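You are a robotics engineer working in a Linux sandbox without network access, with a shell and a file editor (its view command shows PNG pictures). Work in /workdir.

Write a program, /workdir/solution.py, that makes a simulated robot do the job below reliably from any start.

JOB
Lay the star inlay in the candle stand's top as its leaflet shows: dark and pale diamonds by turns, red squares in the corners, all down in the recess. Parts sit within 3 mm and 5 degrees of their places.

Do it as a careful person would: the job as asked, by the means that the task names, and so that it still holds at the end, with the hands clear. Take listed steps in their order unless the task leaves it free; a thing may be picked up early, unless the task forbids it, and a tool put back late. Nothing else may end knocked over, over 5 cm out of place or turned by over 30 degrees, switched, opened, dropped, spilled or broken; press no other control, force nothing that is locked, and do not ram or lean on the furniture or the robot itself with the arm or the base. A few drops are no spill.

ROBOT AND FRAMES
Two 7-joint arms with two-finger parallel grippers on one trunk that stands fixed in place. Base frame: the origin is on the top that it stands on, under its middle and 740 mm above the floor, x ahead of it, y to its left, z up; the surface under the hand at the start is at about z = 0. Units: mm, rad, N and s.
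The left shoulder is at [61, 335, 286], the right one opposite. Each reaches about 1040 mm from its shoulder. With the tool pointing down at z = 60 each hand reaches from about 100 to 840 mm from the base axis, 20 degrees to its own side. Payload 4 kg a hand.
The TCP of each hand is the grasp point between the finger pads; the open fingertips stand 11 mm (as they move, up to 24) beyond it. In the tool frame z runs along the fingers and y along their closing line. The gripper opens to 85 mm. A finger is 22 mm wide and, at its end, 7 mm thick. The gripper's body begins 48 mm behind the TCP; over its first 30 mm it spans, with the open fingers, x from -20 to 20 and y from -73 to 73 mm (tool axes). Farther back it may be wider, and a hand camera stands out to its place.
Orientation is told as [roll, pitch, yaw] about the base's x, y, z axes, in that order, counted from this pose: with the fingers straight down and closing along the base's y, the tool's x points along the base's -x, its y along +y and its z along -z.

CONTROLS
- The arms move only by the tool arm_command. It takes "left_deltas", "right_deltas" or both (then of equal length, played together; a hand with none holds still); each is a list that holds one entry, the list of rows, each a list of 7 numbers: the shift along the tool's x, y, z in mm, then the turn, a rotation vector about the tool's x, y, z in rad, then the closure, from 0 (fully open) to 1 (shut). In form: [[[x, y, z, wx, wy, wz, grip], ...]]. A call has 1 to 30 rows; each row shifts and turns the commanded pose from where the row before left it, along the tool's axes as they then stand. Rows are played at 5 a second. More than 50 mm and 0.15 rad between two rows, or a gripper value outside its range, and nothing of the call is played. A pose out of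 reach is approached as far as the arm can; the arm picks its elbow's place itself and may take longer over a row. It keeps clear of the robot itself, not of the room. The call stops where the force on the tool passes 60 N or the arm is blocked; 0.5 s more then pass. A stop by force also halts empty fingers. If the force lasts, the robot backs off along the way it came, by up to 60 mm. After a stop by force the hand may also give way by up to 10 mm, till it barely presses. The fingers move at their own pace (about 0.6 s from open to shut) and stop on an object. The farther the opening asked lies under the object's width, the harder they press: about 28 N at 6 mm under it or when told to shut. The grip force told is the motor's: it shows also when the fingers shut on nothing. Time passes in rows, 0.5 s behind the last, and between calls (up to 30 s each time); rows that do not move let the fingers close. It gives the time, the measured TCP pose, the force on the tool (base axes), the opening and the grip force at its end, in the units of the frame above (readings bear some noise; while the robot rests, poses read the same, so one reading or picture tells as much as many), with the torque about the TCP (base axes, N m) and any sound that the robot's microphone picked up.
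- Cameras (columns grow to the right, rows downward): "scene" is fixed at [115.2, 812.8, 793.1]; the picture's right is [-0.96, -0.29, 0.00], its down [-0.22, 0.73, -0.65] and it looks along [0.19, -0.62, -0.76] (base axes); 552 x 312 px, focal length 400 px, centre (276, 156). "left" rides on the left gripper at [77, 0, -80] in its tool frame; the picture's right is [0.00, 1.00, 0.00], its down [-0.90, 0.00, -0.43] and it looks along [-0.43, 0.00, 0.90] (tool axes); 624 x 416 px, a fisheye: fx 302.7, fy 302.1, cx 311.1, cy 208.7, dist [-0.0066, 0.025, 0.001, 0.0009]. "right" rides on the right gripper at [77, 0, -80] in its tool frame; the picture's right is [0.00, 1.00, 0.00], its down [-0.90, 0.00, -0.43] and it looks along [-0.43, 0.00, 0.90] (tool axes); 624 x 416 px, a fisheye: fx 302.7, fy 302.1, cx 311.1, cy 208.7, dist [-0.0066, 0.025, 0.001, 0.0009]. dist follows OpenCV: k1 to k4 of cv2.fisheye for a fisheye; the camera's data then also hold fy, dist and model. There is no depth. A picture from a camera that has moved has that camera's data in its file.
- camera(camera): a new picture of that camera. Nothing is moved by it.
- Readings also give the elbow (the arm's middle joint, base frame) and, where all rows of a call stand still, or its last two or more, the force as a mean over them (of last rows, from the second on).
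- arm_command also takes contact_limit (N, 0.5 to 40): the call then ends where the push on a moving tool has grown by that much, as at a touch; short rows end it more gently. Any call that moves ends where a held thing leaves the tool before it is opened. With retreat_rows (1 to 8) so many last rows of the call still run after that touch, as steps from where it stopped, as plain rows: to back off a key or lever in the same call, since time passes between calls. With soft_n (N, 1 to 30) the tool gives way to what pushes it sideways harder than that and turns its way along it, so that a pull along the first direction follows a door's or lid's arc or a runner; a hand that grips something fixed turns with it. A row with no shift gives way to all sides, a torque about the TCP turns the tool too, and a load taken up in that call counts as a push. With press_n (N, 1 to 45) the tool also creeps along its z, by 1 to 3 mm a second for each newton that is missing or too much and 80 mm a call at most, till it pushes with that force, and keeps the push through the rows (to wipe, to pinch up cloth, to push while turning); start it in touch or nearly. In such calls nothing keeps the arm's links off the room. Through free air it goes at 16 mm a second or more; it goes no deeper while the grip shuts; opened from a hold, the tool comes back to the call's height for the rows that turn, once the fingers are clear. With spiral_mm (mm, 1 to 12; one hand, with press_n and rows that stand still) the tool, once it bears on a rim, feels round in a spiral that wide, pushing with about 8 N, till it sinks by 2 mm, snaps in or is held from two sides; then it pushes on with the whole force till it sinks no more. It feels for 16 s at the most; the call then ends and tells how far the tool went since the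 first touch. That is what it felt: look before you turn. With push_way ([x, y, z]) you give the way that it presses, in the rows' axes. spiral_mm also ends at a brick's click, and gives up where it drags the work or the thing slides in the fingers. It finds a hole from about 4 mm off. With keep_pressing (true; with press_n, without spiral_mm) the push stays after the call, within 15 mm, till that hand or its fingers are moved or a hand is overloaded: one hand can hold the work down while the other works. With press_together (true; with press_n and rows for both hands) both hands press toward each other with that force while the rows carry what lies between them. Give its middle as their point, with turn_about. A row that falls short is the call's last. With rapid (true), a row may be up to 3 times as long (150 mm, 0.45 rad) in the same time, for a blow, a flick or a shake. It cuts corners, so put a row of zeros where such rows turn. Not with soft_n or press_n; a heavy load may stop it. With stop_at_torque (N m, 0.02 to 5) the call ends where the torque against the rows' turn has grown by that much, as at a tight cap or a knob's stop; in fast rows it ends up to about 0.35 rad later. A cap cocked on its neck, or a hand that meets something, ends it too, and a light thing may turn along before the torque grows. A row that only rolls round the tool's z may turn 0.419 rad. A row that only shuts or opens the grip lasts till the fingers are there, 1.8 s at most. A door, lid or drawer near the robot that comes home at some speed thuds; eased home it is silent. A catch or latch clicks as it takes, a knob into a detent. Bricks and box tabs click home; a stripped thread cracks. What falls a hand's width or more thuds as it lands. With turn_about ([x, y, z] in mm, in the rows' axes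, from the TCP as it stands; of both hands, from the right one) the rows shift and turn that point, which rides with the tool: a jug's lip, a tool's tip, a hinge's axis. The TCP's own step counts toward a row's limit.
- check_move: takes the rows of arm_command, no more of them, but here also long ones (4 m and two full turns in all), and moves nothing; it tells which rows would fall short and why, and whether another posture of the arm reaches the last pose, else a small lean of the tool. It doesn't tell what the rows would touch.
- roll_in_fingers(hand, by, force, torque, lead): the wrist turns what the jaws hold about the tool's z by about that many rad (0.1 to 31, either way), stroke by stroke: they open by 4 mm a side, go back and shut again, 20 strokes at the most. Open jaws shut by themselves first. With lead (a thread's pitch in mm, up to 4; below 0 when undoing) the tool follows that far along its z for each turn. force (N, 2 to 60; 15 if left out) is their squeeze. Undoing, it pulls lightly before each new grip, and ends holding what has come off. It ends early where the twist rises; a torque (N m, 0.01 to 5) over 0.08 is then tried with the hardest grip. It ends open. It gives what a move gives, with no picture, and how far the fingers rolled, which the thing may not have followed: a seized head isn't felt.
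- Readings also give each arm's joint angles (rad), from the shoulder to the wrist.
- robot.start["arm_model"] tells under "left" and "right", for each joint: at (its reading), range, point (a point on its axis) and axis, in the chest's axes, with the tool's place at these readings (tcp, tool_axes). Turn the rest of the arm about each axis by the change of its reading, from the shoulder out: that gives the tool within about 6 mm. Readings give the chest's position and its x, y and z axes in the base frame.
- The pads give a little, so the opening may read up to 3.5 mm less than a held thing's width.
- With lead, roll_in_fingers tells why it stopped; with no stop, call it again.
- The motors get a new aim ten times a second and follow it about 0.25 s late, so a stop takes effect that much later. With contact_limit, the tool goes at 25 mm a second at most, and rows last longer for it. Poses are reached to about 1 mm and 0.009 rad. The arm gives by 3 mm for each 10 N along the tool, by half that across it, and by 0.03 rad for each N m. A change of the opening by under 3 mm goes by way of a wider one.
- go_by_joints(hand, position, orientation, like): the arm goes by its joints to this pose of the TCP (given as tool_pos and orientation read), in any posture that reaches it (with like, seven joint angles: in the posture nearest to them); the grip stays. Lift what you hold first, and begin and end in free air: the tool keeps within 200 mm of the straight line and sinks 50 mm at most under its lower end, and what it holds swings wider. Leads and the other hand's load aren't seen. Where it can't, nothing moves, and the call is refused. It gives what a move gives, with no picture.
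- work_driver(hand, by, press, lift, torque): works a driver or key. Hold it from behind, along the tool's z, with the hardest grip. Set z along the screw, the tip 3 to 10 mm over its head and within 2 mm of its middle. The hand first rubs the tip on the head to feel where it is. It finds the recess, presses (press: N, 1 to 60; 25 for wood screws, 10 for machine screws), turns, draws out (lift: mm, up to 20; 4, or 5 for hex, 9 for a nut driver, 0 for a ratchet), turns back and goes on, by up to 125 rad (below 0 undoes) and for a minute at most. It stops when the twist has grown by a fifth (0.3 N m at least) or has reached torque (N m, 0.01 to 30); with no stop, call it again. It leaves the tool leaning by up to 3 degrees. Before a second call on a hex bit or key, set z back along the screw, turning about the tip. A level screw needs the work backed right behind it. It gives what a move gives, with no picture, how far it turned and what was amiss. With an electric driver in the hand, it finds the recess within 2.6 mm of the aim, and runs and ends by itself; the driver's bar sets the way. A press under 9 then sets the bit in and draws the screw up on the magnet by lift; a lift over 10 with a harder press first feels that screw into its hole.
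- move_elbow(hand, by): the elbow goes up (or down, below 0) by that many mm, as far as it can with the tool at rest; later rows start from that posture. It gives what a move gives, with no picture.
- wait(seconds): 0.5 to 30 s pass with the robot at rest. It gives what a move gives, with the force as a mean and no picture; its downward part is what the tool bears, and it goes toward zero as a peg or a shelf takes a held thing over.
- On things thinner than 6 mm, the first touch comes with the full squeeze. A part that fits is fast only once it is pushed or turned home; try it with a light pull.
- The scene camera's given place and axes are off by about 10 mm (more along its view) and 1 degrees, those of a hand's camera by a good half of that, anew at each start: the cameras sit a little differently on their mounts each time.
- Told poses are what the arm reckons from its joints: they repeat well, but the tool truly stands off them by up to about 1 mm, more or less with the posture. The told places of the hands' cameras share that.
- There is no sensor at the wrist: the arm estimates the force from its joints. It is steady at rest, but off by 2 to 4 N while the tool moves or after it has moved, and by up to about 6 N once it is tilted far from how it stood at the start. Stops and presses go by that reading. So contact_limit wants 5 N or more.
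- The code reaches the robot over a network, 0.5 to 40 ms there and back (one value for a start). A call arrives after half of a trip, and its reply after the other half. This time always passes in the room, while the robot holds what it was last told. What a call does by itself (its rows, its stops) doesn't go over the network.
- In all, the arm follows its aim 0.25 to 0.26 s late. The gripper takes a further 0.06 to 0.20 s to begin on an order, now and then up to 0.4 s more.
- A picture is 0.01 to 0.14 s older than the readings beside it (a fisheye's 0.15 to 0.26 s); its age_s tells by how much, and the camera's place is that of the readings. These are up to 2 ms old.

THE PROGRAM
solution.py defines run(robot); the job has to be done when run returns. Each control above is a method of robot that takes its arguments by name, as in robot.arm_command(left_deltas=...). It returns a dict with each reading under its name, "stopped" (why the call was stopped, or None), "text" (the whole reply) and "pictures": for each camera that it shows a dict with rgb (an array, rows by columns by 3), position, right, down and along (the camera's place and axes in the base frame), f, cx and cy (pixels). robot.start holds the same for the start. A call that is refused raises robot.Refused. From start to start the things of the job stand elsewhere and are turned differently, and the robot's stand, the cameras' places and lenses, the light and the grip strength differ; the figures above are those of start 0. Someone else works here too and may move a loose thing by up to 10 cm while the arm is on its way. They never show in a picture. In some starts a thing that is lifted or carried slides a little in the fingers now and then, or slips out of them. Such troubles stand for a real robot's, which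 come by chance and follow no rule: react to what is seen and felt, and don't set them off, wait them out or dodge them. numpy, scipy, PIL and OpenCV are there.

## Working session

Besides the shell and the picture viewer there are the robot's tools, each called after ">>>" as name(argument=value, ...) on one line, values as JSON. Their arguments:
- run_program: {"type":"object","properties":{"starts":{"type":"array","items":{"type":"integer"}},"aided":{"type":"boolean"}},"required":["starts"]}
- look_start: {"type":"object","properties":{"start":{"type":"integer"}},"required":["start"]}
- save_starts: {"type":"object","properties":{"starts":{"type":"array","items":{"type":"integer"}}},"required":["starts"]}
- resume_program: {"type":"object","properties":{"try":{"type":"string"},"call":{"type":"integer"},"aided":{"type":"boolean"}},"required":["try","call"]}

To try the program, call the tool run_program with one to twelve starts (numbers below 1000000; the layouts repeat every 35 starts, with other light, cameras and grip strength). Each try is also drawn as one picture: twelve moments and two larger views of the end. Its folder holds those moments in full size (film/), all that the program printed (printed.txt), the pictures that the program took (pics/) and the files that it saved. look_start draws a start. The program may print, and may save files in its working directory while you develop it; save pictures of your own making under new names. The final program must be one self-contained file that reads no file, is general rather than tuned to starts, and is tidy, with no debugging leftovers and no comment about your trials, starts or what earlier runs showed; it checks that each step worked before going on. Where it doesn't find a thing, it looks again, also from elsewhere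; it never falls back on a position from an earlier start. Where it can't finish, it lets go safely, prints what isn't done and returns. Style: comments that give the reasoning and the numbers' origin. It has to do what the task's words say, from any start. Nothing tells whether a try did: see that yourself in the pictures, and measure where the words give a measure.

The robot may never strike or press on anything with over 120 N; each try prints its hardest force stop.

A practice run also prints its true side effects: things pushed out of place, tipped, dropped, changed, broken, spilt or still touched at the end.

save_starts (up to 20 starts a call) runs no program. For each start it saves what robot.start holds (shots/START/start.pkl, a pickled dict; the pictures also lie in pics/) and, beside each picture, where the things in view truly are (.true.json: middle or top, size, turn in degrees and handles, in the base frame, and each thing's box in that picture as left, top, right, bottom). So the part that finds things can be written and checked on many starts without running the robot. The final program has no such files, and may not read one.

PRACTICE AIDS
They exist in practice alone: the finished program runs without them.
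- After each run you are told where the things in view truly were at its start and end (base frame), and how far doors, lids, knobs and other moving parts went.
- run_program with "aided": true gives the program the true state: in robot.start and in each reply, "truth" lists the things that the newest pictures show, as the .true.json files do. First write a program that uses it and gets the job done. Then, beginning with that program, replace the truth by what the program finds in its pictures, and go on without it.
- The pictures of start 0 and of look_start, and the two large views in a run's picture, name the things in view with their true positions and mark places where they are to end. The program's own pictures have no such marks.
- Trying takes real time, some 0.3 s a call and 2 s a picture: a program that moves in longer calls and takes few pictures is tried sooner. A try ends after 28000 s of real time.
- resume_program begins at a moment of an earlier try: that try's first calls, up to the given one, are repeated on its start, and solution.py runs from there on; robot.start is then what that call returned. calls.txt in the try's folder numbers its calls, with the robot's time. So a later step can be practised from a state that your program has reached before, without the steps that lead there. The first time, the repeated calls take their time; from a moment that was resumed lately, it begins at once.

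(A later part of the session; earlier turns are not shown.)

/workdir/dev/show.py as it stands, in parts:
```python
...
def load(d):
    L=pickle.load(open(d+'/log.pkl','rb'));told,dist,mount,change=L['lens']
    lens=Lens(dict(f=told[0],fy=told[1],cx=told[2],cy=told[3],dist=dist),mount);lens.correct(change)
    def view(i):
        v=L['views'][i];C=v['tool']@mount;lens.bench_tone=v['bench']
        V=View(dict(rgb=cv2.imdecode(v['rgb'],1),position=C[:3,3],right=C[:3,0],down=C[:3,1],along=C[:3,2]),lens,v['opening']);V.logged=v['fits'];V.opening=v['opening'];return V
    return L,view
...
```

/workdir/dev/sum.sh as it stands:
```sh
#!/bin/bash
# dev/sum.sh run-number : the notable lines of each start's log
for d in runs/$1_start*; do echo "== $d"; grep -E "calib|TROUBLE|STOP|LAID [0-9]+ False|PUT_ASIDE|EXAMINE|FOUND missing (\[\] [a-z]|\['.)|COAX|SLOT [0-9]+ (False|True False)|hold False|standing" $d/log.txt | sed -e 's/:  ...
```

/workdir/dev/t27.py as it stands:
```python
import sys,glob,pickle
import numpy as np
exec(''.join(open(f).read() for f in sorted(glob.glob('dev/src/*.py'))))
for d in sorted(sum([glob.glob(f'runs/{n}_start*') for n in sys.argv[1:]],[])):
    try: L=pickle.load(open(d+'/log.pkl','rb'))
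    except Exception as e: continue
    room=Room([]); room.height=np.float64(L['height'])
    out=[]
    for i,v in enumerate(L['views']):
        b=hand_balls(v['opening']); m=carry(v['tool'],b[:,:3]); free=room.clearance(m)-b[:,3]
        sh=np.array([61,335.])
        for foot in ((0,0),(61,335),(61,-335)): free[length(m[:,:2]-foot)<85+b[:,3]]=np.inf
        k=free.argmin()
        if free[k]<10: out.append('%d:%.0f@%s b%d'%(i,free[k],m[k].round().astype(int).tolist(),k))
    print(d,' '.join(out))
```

>>> run_program(starts=[53,54,55,57,58,59])

```text
start 53: the program ran to its end; ended at 897 s after 604 calls; force stops 0; side effects: none; picture: runs/025_start53/film.png
truly, at the start (base frame, mm): candle stand top middle [340.0, 195.0, 14.0], turned -90.0 degrees; walnut diamond middle [154.0, 405.0, 7.0], turned 80.0 degrees; holly diamond middle [238.0, 384.0, 7.0], turned 50.0 degrees; walnut diamond middle [327.0, 365.0, 7.0], turned 0.0 degrees; holly diamond middle [331.0, 456.0, 7.0], turned 46.0 degrees; walnut diamond middle [237.0, -18.0, 7.0], turned 14.0 degrees; holly diamond middle [115.0, -6.0, 7.0], turned 28.0 degrees; walnut diamond middle [445.0, -170.0, 7.0], turned 40.0 degrees; holly diamond middle [397.0, -36.0, 7.0], turned -93.0 degrees; padauk square middle [514.0, 476.0, 7.0], turned -69.0 degrees; padauk square middle [448.0, 395.0, 7.0], turned 51.0 degrees; padauk square middle [482.0, 14.0, 7.0], turned -25.0 degrees; padauk square middle [460.0, -62.0, 7.0], turned 47.0 degrees; inlay leaflet middle [626.0, 206.0, 133.0], turned -90.0 degrees; retaining ring middle [347.0, -165.0, 12.0], turned -90.0 degrees; fluid nozzle middle [273.0, -135.0, 11.0], turned -90.0 degrees
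truly, at the end (base frame, mm): candle stand top middle [340.0, 195.0, 14.0], turned -90.0 degrees; walnut diamond middle [304.0, 179.0, 26.0], turned 23.0 degrees; holly diamond middle [356.0, 230.0, 26.0], turned 68.0 degrees; walnut diamond middle [325.0, 232.0, 26.0], turned -67.0 degrees; holly diamond middle [375.0, 180.0, 26.0], turned -22.0 degrees; walnut diamond middle [377.0, 210.0, 26.0], turned 24.0 degrees; holly diamond middle [306.0, 209.0, 26.0], turned -22.0 degrees; walnut diamond middle [355.0, 158.0, 26.0], turned 113.0 degrees; holly diamond middle [325.0, 159.0, 26.0], turned -112.0 degrees; padauk square middle [289.0, 246.0, 26.0], turned 90.0 degrees; padauk square middle [391.0, 144.0, 26.0], turned 0.0 degrees; padauk square middle [289.0, 144.0, 26.0], turned 90.0 degrees; padauk square middle [391.0, 246.0, 26.0], turned 91.0 degrees; inlay leaflet middle [626.0, 206.0, 133.0], turned -90.0 degrees; fluid nozzle middle [273.0, -135.0, 11.0], turned -90.0 degrees; retaining ring middle [347.0, -165.0, 12.0], turned -90.0 degrees
truly, parts that move: right pull-out support slides from 0 (shut) to 260 (open) mm: 0 at the start, 0 to 0 on the way, 0 at the end
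Looking again: a red square has slid in the fingers.
Looking again: a red square has slid in the fingers.
Looking again: a red square has slid in the fingers.
Looking again: a dark diamond has slid in the fingers.
Looking again: a dark diamond has slid in the fingers.
Looking again: a dark diamond has slid in the fingers.
The star is laid.
END t=897 cpu=91 laid 12 views 130 mem 229

start 54: the program ran to its end; ended at 682 s after 455 calls; force stops 0; side effects: none; picture: runs/025_start54/film.png
truly, at the start (base frame, mm): candle stand top middle [340.0, 195.0, 14.0], turned -90.0 degrees; walnut diamond middle [156.0, 457.0, 7.0], turned 117.0 degrees; holly diamond middle [195.0, 379.0, 7.0], turned -7.0 degrees; walnut diamond middle [380.0, 379.0, 7.0], turned -5.0 degrees; holly diamond middle [284.0, 468.0, 7.0], turned 3.0 degrees; walnut diamond middle [258.0, 11.0, 7.0], turned -4.0 degrees; holly diamond middle [148.0, 43.0, 7.0], turned 91.0 degrees; walnut diamond middle [331.0, -32.0, 7.0], turned 86.0 degrees; holly diamond middle [419.0, 24.0, 7.0], turned 5.0 degrees; padauk square middle [425.0, 475.0, 7.0], turned -108.0 degrees; padauk square middle [460.0, 413.0, 7.0], turned -179.0 degrees; padauk square middle [438.0, -46.0, 7.0], turned -79.0 degrees; padauk square middle [427.0, -171.0, 7.0], turned 137.0 degrees; inlay leaflet middle [619.0, 202.0, 133.0], turned -92.0 degrees; fluid nozzle middle [273.0, -135.0, 11.0], turned -90.0 degrees; retaining ring middle [347.0, -165.0, 12.0], turned -90.0 degrees
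truly, at the end (base frame, mm): candle stand top middle [323.0, 170.0, 14.0], turned -90.0 degrees; walnut diamond middle [286.0, 154.0, 26.0], turned 23.0 degrees; holly diamond middle [288.0, 185.0, 26.0], turned -22.0 degrees; walnut diamond middle [307.0, 207.0, 26.0], turned -67.0 degrees; holly diamond middle [359.0, 155.0, 26.0], turned -23.0 degrees; walnut diamond middle [360.0, 185.0, 26.0], turned 23.0 degrees; holly diamond middle [338.0, 205.0, 26.0], turned 68.0 degrees; walnut diamond middle [338.0, 133.0, 26.0], turned 113.0 degrees; holly diamond middle [308.0, 134.0, 26.0], turned 69.0 degrees; padauk square middle [271.0, 221.0, 26.0], turned -90.0 degrees; padauk square middle [374.0, 221.0, 26.0], turned 90.0 degrees; padauk square middle [374.0, 119.0, 26.0], turned -90.0 degrees; padauk square middle [272.0, 119.0, 26.0], turned -180.0 degrees; inlay leaflet middle [619.0, 202.0, 133.0], turned -92.0 degrees; fluid nozzle middle [273.0, -135.0, 11.0], turned -90.0 degrees; air baffle middle [205.0, -135.0, 5.0], turned -90.0 degrees
truly, parts that move: right pull-out support slides from 0 (shut) to 260 (open) mm: 0 at the start, 0 to 0 on the way, 0 at the end
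Looking again: the pictures of the top disagree.
Looking again: a dark diamond has slid in the fingers.
Looking again: the left arm was stopped: stopped (left hand): the held thing left the tool; the commanded pose is now the measured one.
The star is laid.
END t=682 cpu=72 laid 12 views 102 mem 249

start 55: the program ran to its end; ended at 618 s after 411 calls; force stops 0; side effects: none; picture: runs/025_start55/film.png
truly, at the start (base frame, mm): candle stand top middle [290.0, 145.0, 14.0], turned -90.0 degrees; walnut diamond middle [279.0, 439.0, 7.0], turned 164.0 degrees; holly diamond middle [74.0, 208.0, 7.0], turned 177.0 degrees; walnut diamond middle [336.0, 348.0, 7.0], turned 142.0 degrees; holly diamond middle [233.0, 354.0, 7.0], turned 37.0 degrees; walnut diamond middle [83.0, 89.0, 7.0], turned 37.0 degrees; holly diamond middle [137.0, -97.0, 7.0], turned -1.0 degrees; walnut diamond middle [266.0, -121.0, 7.0], turned 36.0 degrees; holly diamond middle [296.0, -43.0, 7.0], turned -7.0 degrees; padauk square middle [445.0, 419.0, 7.0], turned -124.0 degrees; padauk square middle [415.0, 314.0, 7.0], turned 4.0 degrees; padauk square middle [379.0, -45.0, 7.0], turned -83.0 degrees; padauk square middle [565.0, -115.0, 7.0], turned -26.0 degrees; inlay leaflet middle [556.0, 146.0, 133.0], turned -90.0 degrees; retaining ring middle [297.0, -215.0, 12.0], turned -90.0 degrees; fluid nozzle middle [223.0, -185.0, 11.0], turned -90.0 degrees
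truly, at the end (base frame, mm): candle stand top middle [290.0, 145.0, 14.0], turned -90.0 degrees; walnut diamond middle [305.0, 108.0, 26.0], turned -67.0 degrees; holly diamond middle [255.0, 160.0, 26.0], turned 158.0 degrees; walnut diamond middle [253.0, 130.0, 26.0], turned 23.0 degrees; holly diamond middle [306.0, 181.0, 26.0], turned 67.0 degrees; walnut diamond middle [275.0, 182.0, 26.0], turned 113.0 degrees; holly diamond middle [275.0, 109.0, 26.0], turned 68.0 degrees; walnut diamond middle [327.0, 160.0, 26.0], turned 23.0 degrees; holly diamond middle [325.0, 130.0, 26.0], turned -22.0 degrees; padauk square middle [341.0, 196.0, 26.0], turned -90.0 degrees; padauk square middle [239.0, 94.0, 26.0], turned 0.0 degrees; padauk square middle [341.0, 94.0, 26.0], turned -90.0 degrees; padauk square middle [239.0, 196.0, 26.0], turned 90.0 degrees; inlay leaflet middle [556.0, 146.0, 133.0], turned -90.0 degrees; fluid nozzle middle [223.0, -185.0, 11.0], turned -90.0 degrees; air baffle middle [155.0, -185.0, 5.0], turned -90.0 degrees
truly, parts that move: right pull-out support slides from 0 (shut) to 260 (open) mm: 0 at the start, 0 to 0 on the way, 0 at the end
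The star is laid.
END t=618 cpu=62 laid 12 views 85 mem 233

start 57: the program ran to its end; ended at 601 s after 409 calls; force stops 0; side effects: none; picture: runs/025_start57/film.png
truly, at the start (base frame, mm): candle stand top middle [343.0, 201.0, 14.0], turned -90.0 degrees; walnut diamond middle [138.0, 433.0, 7.0], turned 90.0 degrees; holly diamond middle [164.0, 340.0, 7.0], turned 10.0 degrees; walnut diamond middle [344.0, 369.0, 7.0], turned -19.0 degrees; holly diamond middle [342.0, 450.0, 7.0], turned 37.0 degrees; walnut diamond middle [179.0, 32.0, 7.0], turned 164.0 degrees; holly diamond middle [220.0, -61.0, 7.0], turned 20.0 degrees; walnut diamond middle [381.0, -69.0, 7.0], turned 27.0 degrees; holly diamond middle [372.0, 23.0, 7.0], turned 2.0 degrees; padauk square middle [568.0, 470.0, 7.0], turned 120.0 degrees; padauk square middle [429.0, 435.0, 7.0], turned -154.0 degrees; padauk square middle [461.0, 10.0, 7.0], turned -79.0 degrees; padauk square middle [475.0, -83.0, 7.0], turned 3.0 degrees; right pull-out support middle [399.0, 612.0, -54.0], slid to 0.0 (shut 0.0, open 260.0); inlay leaflet middle [619.0, 195.0, 133.0], turned -90.0 degrees; retaining ring middle [347.0, -165.0, 12.0], turned -90.0 degrees
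truly, at the end (base frame, mm): candle stand top middle [343.0, 201.0, 14.0], turned -90.0 degrees; walnut diamond middle [328.0, 237.0, 26.0], turned -67.0 degrees; holly diamond middle [358.0, 236.0, 26.0], turned 67.0 degrees; walnut diamond middle [358.0, 164.0, 26.0], turned -67.0 degrees; holly diamond middle [308.0, 215.0, 26.0], turned -23.0 degrees; walnut diamond middle [307.0, 186.0, 26.0], turned -157.0 degrees; holly diamond middle [329.0, 165.0, 26.0], turned 68.0 degrees; walnut diamond middle [380.0, 215.0, 26.0], turned 23.0 degrees; holly diamond middle [379.0, 185.0, 26.0], turned -22.0 degrees; padauk square middle [292.0, 252.0, 26.0], turned -90.0 degrees; padauk square middle [394.0, 251.0, 26.0], turned -180.0 degrees; padauk square middle [394.0, 150.0, 26.0], turned -90.0 degrees; padauk square middle [292.0, 150.0, 26.0], turned 0.0 degrees; inlay leaflet middle [621.0, 190.0, 133.0], turned -90.0 degrees; fluid nozzle middle [273.0, -135.0, 11.0], turned -90.0 degrees; air baffle middle [205.0, -135.0, 5.0], turned -90.0 degrees
truly, parts that move: right pull-out support slides from 0 (shut) to 260 (open) mm: 0 at the start, 0 to 0 on the way, 0 at the end
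Looking again: the fingers missed a pale diamond.
The star is laid.
END t=601 cpu=64 laid 12 views 88 mem 229

start 58: the program ran to its end; ended at 563 s after 385 calls; force stops 0; side effects: none; picture: runs/025_start58/film.png
truly, at the start (base frame, mm): candle stand top middle [340.0, 195.0, 14.0], turned -90.0 degrees; walnut diamond middle [161.0, 437.0, 7.0], turned 16.0 degrees; holly diamond middle [268.0, 396.0, 7.0], turned 1.0 degrees; walnut diamond middle [401.0, 357.0, 7.0], turned 6.0 degrees; holly diamond middle [353.0, 486.0, 7.0], turned -173.0 degrees; walnut diamond middle [253.0, -7.0, 7.0], turned 3.0 degrees; holly diamond middle [241.0, -71.0, 7.0], turned -164.0 degrees; walnut diamond middle [350.0, -100.0, 7.0], turned -178.0 degrees; holly diamond middle [366.0, -2.0, 7.0], turned -3.0 degrees; padauk square middle [614.0, 496.0, 7.0], turned 137.0 degrees; padauk square middle [430.0, 416.0, 7.0], turned -95.0 degrees; padauk square middle [450.0, -34.0, 7.0], turned 149.0 degrees; padauk square middle [540.0, -122.0, 7.0], turned 151.0 degrees; retaining ring middle [347.0, -165.0, 12.0], turned -90.0 degrees; fluid nozzle middle [273.0, -135.0, 11.0], turned -90.0 degrees; inlay leaflet middle [610.0, 209.0, 133.0], turned -94.0 degrees
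truly, at the end (base frame, mm): candle stand top middle [340.0, 195.0, 14.0], turned -90.0 degrees; walnut diamond middle [325.0, 231.0, 26.0], turned -67.0 degrees; holly diamond middle [304.0, 210.0, 26.0], turned -23.0 degrees; walnut diamond middle [355.0, 158.0, 26.0], turned -67.0 degrees; holly diamond middle [355.0, 230.0, 26.0], turned 66.0 degrees; walnut diamond middle [377.0, 210.0, 26.0], turned 23.0 degrees; holly diamond middle [325.0, 158.0, 26.0], turned -112.0 degrees; walnut diamond middle [303.0, 179.0, 26.0], turned -157.0 degrees; holly diamond middle [376.0, 180.0, 26.0], turned -23.0 degrees; padauk square middle [289.0, 246.0, 26.0], turned -180.0 degrees; padauk square middle [391.0, 144.0, 26.0], turned 180.0 degrees; padauk square middle [391.0, 246.0, 26.0], turned -180.0 degrees; padauk square middle [289.0, 143.0, 26.0], turned -90.0 degrees; inlay leaflet middle [612.0, 203.0, 133.0], turned -94.0 degrees; fluid nozzle middle [273.0, -135.0, 11.0], turned -90.0 degrees; air baffle middle [205.0, -135.0, 5.0], turned -90.0 degrees
truly, parts that move: right pull-out support slides from 0 (shut) to 260 (open) mm: 0 at the start, 0 to 0 on the way, 0 at the end
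The star is laid.
END t=563 cpu=60 laid 12 views 81 mem 231

start 59: the program ran to its end; ended at 513 s after 366 calls; force stops 0; side effects: none; picture: runs/025_start59/film.png
truly, at the start (base frame, mm): candle stand top middle [340.0, 195.0, 14.0], turned -90.0 degrees; walnut diamond middle [244.0, 409.0, 7.0], turned 6.0 degrees; holly diamond middle [154.0, 271.0, 7.0], turned -93.0 degrees; walnut diamond middle [367.0, 390.0, 7.0], turned 177.0 degrees; holly diamond middle [361.0, 475.0, 7.0], turned -104.0 degrees; walnut diamond middle [136.0, 95.0, 7.0], turned 168.0 degrees; holly diamond middle [274.0, -71.0, 7.0], turned 106.0 degrees; walnut diamond middle [213.0, -6.0, 7.0], turned -93.0 degrees; holly diamond middle [376.0, 4.0, 7.0], turned -12.0 degrees; padauk square middle [514.0, 475.0, 7.0], turned 84.0 degrees; padauk square middle [449.0, 379.0, 7.0], turned -100.0 degrees; padauk square middle [463.0, -16.0, 7.0], turned -162.0 degrees; padauk square middle [471.0, -159.0, 7.0], turned 34.0 degrees; retaining ring middle [347.0, -165.0, 12.0], turned -90.0 degrees; fluid nozzle middle [273.0, -135.0, 11.0], turned -90.0 degrees; air cap middle [283.0, -208.0, 18.0], turned -90.0 degrees
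truly, at the end (base frame, mm): candle stand top middle [340.0, 195.0, 14.0], turned -90.0 degrees; walnut diamond middle [303.0, 179.0, 26.0], turned -157.0 degrees; holly diamond middle [304.0, 209.0, 26.0], turned 158.0 degrees; walnut diamond middle [377.0, 210.0, 26.0], turned -156.0 degrees; holly diamond middle [355.0, 230.0, 26.0], turned -112.0 degrees; walnut diamond middle [326.0, 230.0, 26.0], turned 113.0 degrees; holly diamond middle [325.0, 159.0, 26.0], turned 67.0 degrees; walnut diamond middle [355.0, 158.0, 26.0], turned -67.0 degrees; holly diamond middle [376.0, 179.0, 26.0], turned -23.0 degrees; padauk square middle [290.0, 246.0, 26.0], turned 90.0 degrees; padauk square middle [391.0, 246.0, 26.0], turned -90.0 degrees; padauk square middle [391.0, 144.0, 26.0], turned -180.0 degrees; padauk square middle [289.0, 144.0, 26.0], turned 90.0 degrees; inlay leaflet middle [619.0, 195.0, 133.0], turned -90.0 degrees; fluid nozzle middle [273.0, -135.0, 11.0], turned -90.0 degrees; air baffle middle [205.0, -135.0, 5.0], turned -90.0 degrees
truly, parts that move: right pull-out support slides from 0 (shut) to 260 (open) mm: 0 at the start, 0 to 0 on the way, 0 at the end
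The star is laid.
END t=513 cpu=52 laid 12 views 79 mem 230
```

```bash
cd /workdir; dev/sum.sh 025; python3 dev/t27.py 025; awk '$1<100' runs/025_start54/log.txt | cut -c1-170 | head -40; grep -E "kept|hold|TROUBLE" runs/025_start53/log.txt | cut -c1-150 | head -50
```

```text
== runs/025_start53
  54.8 calib [-3.75  2.52 -5.94  1.83 -1.3   4.33 -1.5  -0.88  0.91 -1.19] (339.3 195.2 24.0 y0.3 t0.0) dis 0.31
 152.6 STOP stopped in row 7 (left hand) (291.1 138.0 49.5 y90.3 t0.2) [-1.0, -0.4, 2.0]
 153.9 TROUBLE a red square has slid in the fingers (291.4 138.0 49.4 y90.3 t0.2)
 154.9 PUT_ASIDE
 167.5 STOP stopped in row 5 (left hand) (268.5 -119.1 51.5 y-179.9 t0.3) [-1.6, 0.0, 1.7]
 168.7 STOP stopped in row 4 (left hand) (268.7 -119.5 51.4 y-180.0 t0.2) [-1.4, -0.2, 1.5]
 210.2 TROUBLE a red square has slid in the fingers (289.8 142.8 87.0 y0.3 t0.3)
 211.1 PUT_ASIDE
 220.3 STOP stopped in row 14 (left hand) (440.9 400.7 33.9 y59.7 t0.2) [-1.7, 0.0, 1.2]
 221.5 STOP stopped in row 3 (left hand) (441.3 400.7 33.9 y60.2 t0.2) [-1.5, -0.4, 1.4]
 305.8 TROUBLE a red square has slid in the fingers (299.1 245.7 88.0 y0.4 t9.9)
 306.8 PUT_ASIDE
 498.8 PUT_ASIDE
 536.4 TROUBLE a dark diamond has slid in the fingers (307.1 185.6 88.9 y-134.9 t0.2)
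 537.4 PUT_ASIDE
 546.2 STOP stopped in row 14 (left hand) (246.9 -36.3 33.5 y-157.7 t0.6) [-2.0, -0.4, 2.8]
 590.0 TROUBLE a dark diamond has slid in the fingers (307.7 184.4 88.6 y45.2 t0.2)
 591.0 PUT_ASIDE
 599.7 STOP stopped in row 14 (left hand) (267.4 -38.4 32.4 y22.2 t0.6) [-0.4, 1.3, 3.3]
 649.5 TROUBLE a dark diamond has slid in the fingers (309.8 185.1 50.7 y45.5 t0.3)
 650.5 PUT_ASIDE
== runs/025_start54
  55.4 calib [14.16 11.75  0.65 -9.54 53.79 59.08 -0.05 33.    6.74 29.87] (329.2 183.5 25.0 y-3.7 t0.6) dis 2.77
  55.4 TROUBLE the pictures of the top disagree (344.2 181.5 103.2 y19.2 t0.2)
  95.5 calib [ 2.25 -5.59  2.57 -1.11  1.15 -3.96 -0.42  0.41 -0.55 -4.06] (322.5 169.7 24.0 y0.0 t0.1) dis 0.18
 293.4 TROUBLE a dark diamond has slid in the fingers (332.0 137.9 88.2 y135.1 t0.2)
 294.4 PUT_ASIDE
 301.9 STOP stopped in row 14 (left hand) (241.3 -32.7 33.2 y82.6 t0.4) [-0.2, -0.4, 2.2]
 407.8 PUT_ASIDE
 514.2 TROUBLE the left arm was stopped: stopped (left hand): the held thing left the tool; the commanded pose is now the measured one (375.5 275.1 88.4 y144.1 t0.2)
 532.0 EXAMINE [375.62 275.19  88.56]
== runs/025_start55
  54.8 calib [-1.65 -0.61  0.33 -3.89  2.42  5.55 -1.16 -1.18 -0.2  -4.54] (289.0 144.6 23.9 y-0.0 t0.0) dis 0.26
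 311.6 PUT_ASIDE
 381.7 PUT_ASIDE
== runs/025_start57
  54.1 calib [ 2.86 -1.51  2.76 -2.8  -6.43 -0.32 -0.51 -0.5  -0.17 -3.91] (342.6 200.2 23.9 y0.1 t0.0) dis 0.22
 322.9 PUT_ASIDE
 445.0 TROUBLE the fingers missed a pale diamond (341.3 449.3 30.9 y-165.1 t0.2)
 466.4 EXAMINE [341.16 448.91  12.99]
== runs/025_start58
  58.1 calib [  0.45  -1.46   1.05   4.7   -3.12 -11.61   0.97  -0.74   1.68  -2.75] (340.2 194.7 24.0 y-0.2 t0.2) dis 0.27
 347.0 PUT_ASIDE
== runs/025_start59
  55.0 calib [ -0.99  -5.13   8.32  -6.55  -4.48 -10.32   0.    -1.32  -0.83  -4.25] (339.8 194.2 24.0 y0.0 t0.1) dis 0.24
 443.7 PUT_ASIDE
runs/025_start53 17:4@[521, -12, 90] b11 38:-3@[472, 513, 146] b11 39:-3@[483, 515, 91] b11 72:9@[520, 432, 122] b4 107:8@[365, 500, 233] b12 108:8@[367, 498, 178] b12
runs/025_start54 71:2@[302, 510, 148] b11 72:2@[302, 512, 92] b11
runs/025_start55 19:0@[441, 315, 178] b2 20:0@[441, 315, 123] b2 40:7@[436, 322, 139] b16 41:7@[436, 324, 140] b16
runs/025_start57 21:-3@[520, 516, 181] b11 22:-8@[574, 418, 146] b16 23:-8@[583, 422, 91] b16 47:3@[502, 505, 231] b12 48:2@[448, 508, 92] b11
runs/025_start58 24:-5@[652, 527, 145] b11 25:-8@[652, 526, 90] b11 72:-8@[365, 529, 121] b15 73:-13@[367, 531, 93] b16
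runs/025_start59 16:10@[495, -201, 146] b11 17:10@[495, -201, 90] b11 21:-8@[542, 521, 147] b11 22:-8@[533, 521, 91] b11
   8.8 HOP off [ 0.23 -0.01  0.23  0.01 -0.   -0.    0.  ]
  18.6 look 0 tool (271.4 144.1 414.9 y-143.3 t25.4) w 85.3
  18.6   find_top True (335.0 193.9 26.6 y-0.4 t0.5)
  23.8 look 1 tool (311.1 269.4 382.3 y-72.1 t0.2) w 85.3
  23.8   find_top True (338.8 190.9 28.2 y-0.3 t0.3)
  30.6 look 2 tool (301.5 147.9 133.5 y-132.1 t25.4) w 85.3
  30.6   find_top True (334.9 192.0 26.3 y-0.3 t0.2)
  38.9 look 3 tool (313.9 195.7 102.4 y168.0 t0.3) w 85.3
  38.9   find_top True (336.6 197.2 27.9 y-0.2 t0.2)
  48.0 look 4 tool (332.8 252.9 133.1 y93.5 t25.1) w 85.3
  48.0   find_top True (324.2 174.7 26.4 y-0.2 t0.2)
  55.4 look 5 tool (344.2 181.5 103.2 y19.2 t0.2) w 85.3
  55.4   find_top True (326.2 168.8 28.3 y-0.2 t0.1)
  55.4 calib [14.16 11.75  0.65 -9.54 53.79 59.08 -0.05 33.    6.74 29.87] (329.2 183.5 25.0 y-3.7 t0.6) dis 2.77
  55.4 TROUBLE the pictures of the top disagree (344.2 181.5 103.2 y19.2 t0.2)
  61.0 look 6 tool (357.6 228.4 225.3 y60.2 t25.2) w 85.3
  61.0   find_top True (327.0 172.6 26.5 y-0.2 t0.1)
  65.8 look 7 tool (347.6 178.4 102.9 y15.4 t0.1) w 85.3
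  65.8   find_top True (326.4 168.5 28.0 y-0.2 t0.1)
  71.2 look 8 tool (340.4 222.5 132.9 y75.1 t25.3) w 85.3
  71.2   find_top True (326.0 174.0 26.1 y-0.2 t0.1)
  79.5 look 9 tool (310.4 188.3 102.6 y135.3 t0.3) w 85.3
  79.5   find_top True (321.3 173.9 28.2 y-0.2 t0.1)
  90.1 look 10 tool (281.1 134.5 133.6 y-136.3 t25.5) w 85.3
  90.1   find_top True (317.5 167.8 26.4 y-0.2 t0.2)
  95.5 look 11 tool (323.1 147.0 102.7 y-76.3 t0.1) w 85.3
  95.5   find_top True (321.4 165.6 28.0 y-0.2 t0.2)
  95.5 calib [ 2.25 -5.59  2.57 -1.11  1.15 -3.96 -0.42  0.41 -0.55 -4.06] (322.5 169.7 24.0 y0.0 t0.1) dis 0.18
  95.5   loose r(428,-173,13) r(438,-47,13) d(156,459,13) d(259,10,13) d(331,-34,13) d(380,379,13) p(148,43,13) p(195,379,13) p(420,23,13)
  95.5   loose r(428,-173,13) d(331,-33,13) d(258,9,13) p(147,43,13) r(438,-48,13) d(155,459,13) d(380,379,13) p(194,380,13) p(283,471,13) p(420,23,13)
  95.5 SEEK
  95.5   via [[246.0, -9.0, 351.0], [96.0, -62.0, 418.0]]
  78.3   hold True moved [-0.39  0.75  0.01] sup 1.00 n30 at [-0.35  0.74 15.22] bias [-0.72  0.13  0.09]
  84.8   kept 1.00
  88.3   kept 1.00
 110.5   hold True moved [-0.03  1.26  0.01] sup 1.00 n30 at [ 0.11  0.79 15.13] bias [-0.51  0.18 -0.01]
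 117.2   kept 1.00
 120.7   kept 1.00
 142.7   hold True moved [-0.53  0.84  0.02] sup 1.00 n32 at [-8.42  0.77 15.29] bias [-0.57  0.22 -0.14]
 149.4   kept 0.50
 153.9   kept 0.00
 153.9 TROUBLE a red square has slid in the fingers (291.4 138.0 49.4 y90.3 t0.2)
 203.7   hold True moved [-2.06  0.15 -0.  ] sup 0.58 n18 at [ 1.52  0.73 15.31] bias [ 0.02 -0.21 -0.23]
 210.2   kept 0.08
 210.2 TROUBLE a red square has slid in the fingers (289.8 142.8 87.0 y0.3 t0.3)
 258.9   hold True moved [-1.1   0.44  0.02] sup 1.00 n31 at [-0.94  0.72 14.98] bias [-0.14 -0.18  0.15]
 265.9   kept 0.96
 269.4   kept 1.00
 291.3   hold True moved [0.41 0.86 0.08] sup 0.45 n14 at [ 1.13  0.45 17.18] bias [-0.94 -0.61  0.21]
 305.8   kept 0.12
 305.8 TROUBLE a red square has slid in the fingers (299.1 245.7 88.0 y0.4 t9.9)
 362.3   hold True moved [-0.21  1.1  -0.03] sup 1.00 n30 at [ 0.56  0.75 17.27] bias [-0.76 -0.19  0.16]
 367.5   kept 1.00
 371.1   kept 1.00
 392.0   hold True moved [-0.58  1.26  0.  ] sup 1.00 n37 at [-7.79  0.81 16.73] bias [-0.69  0.26 -0.03]
 398.7   kept 0.92
 402.3   kept 0.96
 422.6   hold True moved [-0.42  1.11  0.  ] sup 0.73 n27 at [ 7.12  0.8  16.14] bias [-0.68  0.05  0.25]
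 430.9   kept 0.58
 434.6   kept 0.42
 454.6   hold True moved [-0.57  0.46 -0.  ] sup 0.70 n26 at [-7.66  0.83 17.17] bias [-0.93 -1.    0.06]
 460.6   kept 0.79
 464.3   kept 0.79
 528.5   hold True moved [0.18 1.03 0.  ] sup 0.62 n23 at [-7.69  0.77 17.48] bias [-0.99 -0.62  0.18]
 536.4   kept 0.00
 536.4 TROUBLE a dark diamond has slid in the fingers (307.1 185.6 88.9 y-134.9 t0.2)
 583.8   hold True moved [-0.14  0.79 -0.  ] sup 0.97 n36 at [ 7.23  0.76 16.67] bias [-0.14 -0.08  0.23]
 590.0   kept 0.08
 590.0 TROUBLE a dark diamond has slid in the fingers (307.7 184.4 88.6 y45.2 t0.2)
 640.6   hold True moved [-0.24  1.09  0.  ] sup 0.97 n36 at [ 7.03  0.79 16.26] bias [-0.35  0.04 -0.18]
 645.9   kept 0.17
 649.5   kept 0.00
 649.5 TROUBLE a dark diamond has slid in the fingers (309.8 185.1 50.7 y45.5 t0.3)
 697.7   hold True moved [0.13 0.62 0.02] sup 0.76 n28 at [-6.38  0.78 17.23] bias [-0.93 -1.24 -0.04]
 702.8   kept 0.96
 706.5   kept 0.96
 733.0   hold True moved [-0.18  1.42 -0.01] sup 0.94 n33 at [ 0.03  0.6  18.62] bias [-0.48 -0.92 -0.04]
 739.5   kept 0.79
 741.3   kept 0.96
 754.6   kept 0.54
 773.3   hold True moved [ 0.17  0.84 -0.01] sup 0.94 n33 at [ 0.37  0.77 18.2 ] bias [-0.79 -0.83  0.1 ]
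 780.3   kept 0.96
```

```bash
cd /workdir && grep -E "look" runs/025_start53/log.txt | awk '$1==142.7||$1==149.4||$1==153.9||$1==203.7||$1==210.2||$1==291.3||$1==305.8||$1==640.6||$1==645.9||$1==649.5{printf "%s ", $3}'; ids=$(grep -E "look" runs/025_start53/log.txt | awk '$1==142.7||$1==149.4||$1==153.9||$1==203.7||$1==210.2||$1==291.3||$1==305.8||$1==640.6||$1==645.9||$1==649.5{printf "%s ", $3}'); python3 dev/show.py runs/025_start53 $ids -c 215,160,405,380 -s 1.5 -n 5
```

```text
17 18 19 26 27 39 40 88 89 90 
```

View /workdir/view/a.png

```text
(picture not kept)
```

```bash
cd /workdir && grep -n "class Hold" -A75 dev/src/b_vision.py
```

```text
382:class Hold:
383-    """How a part sits in the fingers: T, in the tool's frame. It is measured while the part still
384-    lies where it was gripped, since one picture can't tell height from distance. The pads square
385-    it up and centre it; across is where they hold the parts' middles, if that is known yet."""
386-
387-    def __init__(self, view, kind, lying, across):
388-        def silhouette(view, frame):
389-            return part_edges(view, kind, frame @ part, (), count=12, inner=False).moved(part)
390-
391-        # The fit's frame is level and in the part's middle, with its y along the closing line.
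392-        closing = unit(view.tool[:3, 1] * (1, 1, 0))
393-        frame = pose(lying[:3, 3], np.c_[np.cross(closing, UP), closing, UP])
394-        frame[:3, 3] += closing * ((across or 0) - carry(inverse(view.tool), lying[:3, 3])[1])
395-        side = max(SHAPE[kind].normals, key=lambda normal: lying[:3, :2] @ normal @ closing)
396-        part = flat_pose(0, 0, 0, np.pi / 2 - np.arctan2(side[1], side[0]))
397-        play = 1.0 if across is None else 0.2
398-        fit = fit_pose([view], silhouette, frame, (1.5, play, 0.1, 0.002, 0.002, 0.005),
399-                       [(2.5, play, 0, 0, 0, 0)])
400-        self.frame, self.measured = inverse(view.tool) @ fit.T, fit.good(0.4, 1.0)
401-        self.T = self.frame @ part
402-        edges = silhouette(view, fit.T)
403-        self.crosswise = edges.where(np.abs(edges.normals[:, 0]) > 0.4)
404-
405-    def kept(self, view):
406-        """The share of the edges across the fingers that are still on their pixels. A slide
407-        of 1 mm moves them all off; shadows and parts of their own colour hide about half."""
408-        if len(self.crosswise.points) < 8:
409-            return 1.0
410-        frame = view.tool @ self.frame
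411-        found, _, clear = find_edges(view, self.crosswise, frame, 2.0)
412-        return ((clear > 0) & (length(found - view.project(carry(frame, self.crosswise.points))) < 1.6)).mean()
413-
414-
415-def calibrate(lens, views, tops):
416-    """Finds the camera's true place on the hand and its optics from pictures of the top, taken
417-    with the hand turned differently; tops holds its fit in each. Gives the top's one true
418-    pose, and by how many mm the pictures still disagree at worst."""
419-    # The spreads: the mount and the arm's poses as the robot's data sheet has them, the
420-    # optics within 2 %, and the top level on its pad.
421-    spread = np.r_[6, 6, 6, 0.012, 0.012, 0.012, 0.02, 5, 5, 0.02, 20, 20, 0.3, 0.002, 0.002, 0.05,
422-                   np.tile([0.3, 0.3, 0.3, 0.001, 0.001, 0.001], len(views))]
423-    level = flat_pose(*tops[0][:2, 3], RIM_HEIGHT, yaw_of(tops[0]))
424-    values = np.r_[lens.change, np.zeros(len(spread) - 10)]
425-
426-    def misses(values):
427-        lens.correct(values[:10])
428-        top, out = nudged(level, values[10:16]), [values / spread]
429-        for view, slip, (points, found, across, weight) in zip(views, values[16:].reshape(-1, 6), matches):
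430-            camera = nudged(view.tool, slip) @ lens.mount
431-            miss = ((found - lens.pixels(carry(inverse(camera) @ top, points))) * across).sum(1)
432-            out.append(miss * weight)
433-        return np.concatenate(out)
434-
435-    for _ in range(2):
436-        matches = []
437-        for view, T in zip(views, tops):
438-            edges = top_edges(view, T, ())
439-            found, across, clear = find_edges(view, edges, T, 2.0)
440-            miss = ((found - view.project(carry(T, edges.points))) * across).sum(1)
441-            weight = np.sqrt(clear / (1 + (miss / 0.6) ** 2)) / EDGE_NOISE
442-            matches.append((edges.points, found, across, weight))
443-        values = optimize.least_squares(misses, values, x_scale=spread).x
444-        lens.correct(values[:10])
445-        top = nudged(level, values[10:16])
446-        tops = [fit_top(view, top, (2, 2, 2, 0.01, 0.01, 0.01)).T for view in views]
447-    return top, length(values[16:].reshape(-1, 6)[:, :3]).max()
448-
449-
450-class Overhead:
451-    """A picture redrawn as seen from straight above, for a given height of each place."""
452-
453-    def __init__(self, view, middle, half, cell, height, known=()):
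454-        steps = cell * np.arange(-int(half / cell), int(half / cell) + 1)
455-        xy = np.stack(np.meshgrid(middle[0] + steps, middle[1] + steps, indexing="ij"), -1)
456-        self.cell = cell
457-        self.points = np.dstack([xy, np.broadcast_to(height(xy), xy.shape[:2])])
```

```bash
cd /workdir && awk '$1>153 && $1<205' runs/025_start53/log.txt | cut -c1-170 | grep -v -E "SLOT|top True"; grep -n "def ground_shares" -A14 dev/src/b_vision.py; grep -n "def likeness" -B22 -A12 dev/src/b_vision.py; python3 dev/show.py runs/025_start53 20 21 25 -n 2 -p; python3 - <<'E'
import pickle,cv2,numpy as np
L=pickle.load(open('/workdir/runs/025_start53/log.pkl','rb'))
g=np.uint8(L['green'])*255; h=np.uint8(np.clip(L['height'],0,255))
im=np.dstack([h,g,h])[40:220,120:340][::-1,::-1]
im=cv2.resize(im,None,fx=2.3,fy=2.3,interpolation=cv2.INTER_NEAREST)
a=cv2.imread('/workdir/view/a.png'); a[416:416+im.shape[0],624:624+im.shape[1]]=im[:416]; cv2.imwrite('/workdir/view/a.png',a)
E
```

```text
 153.9 look 19 tool (291.4 138.0 49.4 y90.3 t0.2) w 41.2
 153.9   kept 0.00
 153.9 TROUBLE a red square has slid in the fingers (291.4 138.0 49.4 y90.3 t0.2)
 153.9 RECOVER
 154.9 PUT_ASIDE
 164.9 look 20 tool (267.6 -118.8 84.2 y-179.9 t0.3) w 41.2
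 167.5 STOP stopped in row 5 (left hand): the force on the tool changed by as much as was asked; the commanded pose now lies on the row's line, as far along as the tool g
 168.7 STOP stopped in row 4 (left hand): the force on the tool changed by as much as was asked; the commanded pose now lies on the row's line, as far along as the tool g
 171.7 look 21 tool (268.3 -119.1 83.5 y-180.0 t0.1) w 55.3
 171.7 INSPECT
 177.4 look 22 tool (340.8 193.8 127.3 y-129.0 t5.6) w 85.1
 181.7 look 23 tool (337.8 192.4 127.0 y169.1 t5.7) w 85.1
 187.8 look 24 tool (336.4 197.3 127.5 y67.2 t5.5) w 85.1
 187.8   FOUND missing [] 
 187.8 SEEK
 187.8 PLAN red (260.0 -120.0 13.0 y180.0 t0.0) slot 2 cost 0.9 tilt 0 open 52 q [ 1.14  0.69  0.    1.65 -0.    0.81  2.  ]
 197.8 look 25 tool (264.5 -120.2 83.2 y0.2 t0.2) w 52.4
 203.7 look 26 tool (262.3 -125.1 28.3 y-9.2 t0.2) w 41.2
 203.7   hold True moved [-2.06  0.15 -0.  ] sup 0.58 n18 at [ 1.52  0.73 15.31] bias [ 0.02 -0.21 -0.23]
 203.7   picked 2 w 41.2 29.5
345:def ground_shares(view, points):
346-    """Of these points, as far as they are in sight, the shares that show the bench and the pad."""
347-    tone = view.sample(view.tone, view.project(points))[view.sees(points)]
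348-    bench, pad = likeness(tone, "bench"), likeness(tone, "pad")
349-    if not len(tone):
350-        return 1.0, 0.0
351-    return ((bench > 0.15) & (bench >= pad)).mean(), ((pad > 0.15) & (pad > bench)).mean()
352-
353-
354-def colour_of(tone, kind):
355-    return np.maximum(likeness(tone, kind), likeness(tone, kind, SIDE_TONES))
356-
357-
358-def patch_match(view, unhidden, kind, T):
359-    """How well a part at T accounts for a patch of its colour: the share of that colour within
6-
7-# A tone is (log green, log red/green, log blue/green) less the same of the bench's green
8-# top, which takes out each camera's brightness and colour cast. Each surface's tones lie
9-# along a line, from how it looks in shade to how it looks with a lamp's sheen on it. The
10-# third entry is the spread round that line, which covers the grain and the arms' shadows.
11-TONES = {"bench": ((-0.45, 0.02, 0.0), (0.1, 0.0, 0.0), (0.38, 0.07, 0.085)),
12-         "pad": ((-0.95, 0.11, 0.15), (-0.55, 0.11, 0.15), (0.3, 0.13, 0.12)),
13-         "rim": ((-0.15, 0.47, -0.63), (0.35, 0.37, -0.38), (0.65, 0.11, 0.14)),
14-         "red": ((-0.95, 1.08, -0.32), (-0.3, 0.64, 0.04), (0.8, 0.16, 0.16)),
15-         "dark": ((-0.9, 0.46, -0.23), (-0.5, 0.29, 0.01), (0.55, 0.1, 0.11)),
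16-         "pale": ((0.1, 0.19, -0.06), (0.8, 0.09, 0.01), (0.4, 0.09, 0.1))}
17-# The parts' sides lie in shade and take on the colour of what they stand on.
18-SIDE_TONES = {"red": ((-1.7, 0.9, -0.35), (-0.6, 0.95, -0.2), (0.7, 0.45, 0.35)),
19-              "dark": ((-1.7, 0.4, -0.3), (-0.7, 0.36, -0.2), (0.6, 0.22, 0.28)),
20-              "pale": ((-0.8, 0.22, -0.2), (0.3, 0.16, -0.08), (0.5, 0.11, 0.16))}
21-
22-
23-def tone_of(rgb):
24-    logs = np.log(np.maximum(rgb, 0) + 4)
25-    return np.stack([logs[..., 1], logs[..., 0] - logs[..., 1], logs[..., 2] - logs[..., 1]], -1)
26-
27-
28:def likeness(tone, surface, tones=TONES):
29-    """Near 1 within the surface's spread, falling to 0 soon beyond it."""
30-    shade, sheen, spread = np.float32(tones[surface])
31-    off, line = (tone - shade) / spread, (sheen - shade) / spread
32-    along = off @ line
33-    share = np.clip(along / (line @ line), 0, 1)
34-    distance = np.einsum("...k,...k", off, off) - share * (2 * along - share * (line @ line))
35-    return 1 / (1 + distance * distance * distance)
36-
37-
38-def bench_tone_in(tone, before):
39-    """The bench is the least red of all large surfaces, under any colour cast. Where a picture
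40-    shows too little of it, the tone from before stays."""
```

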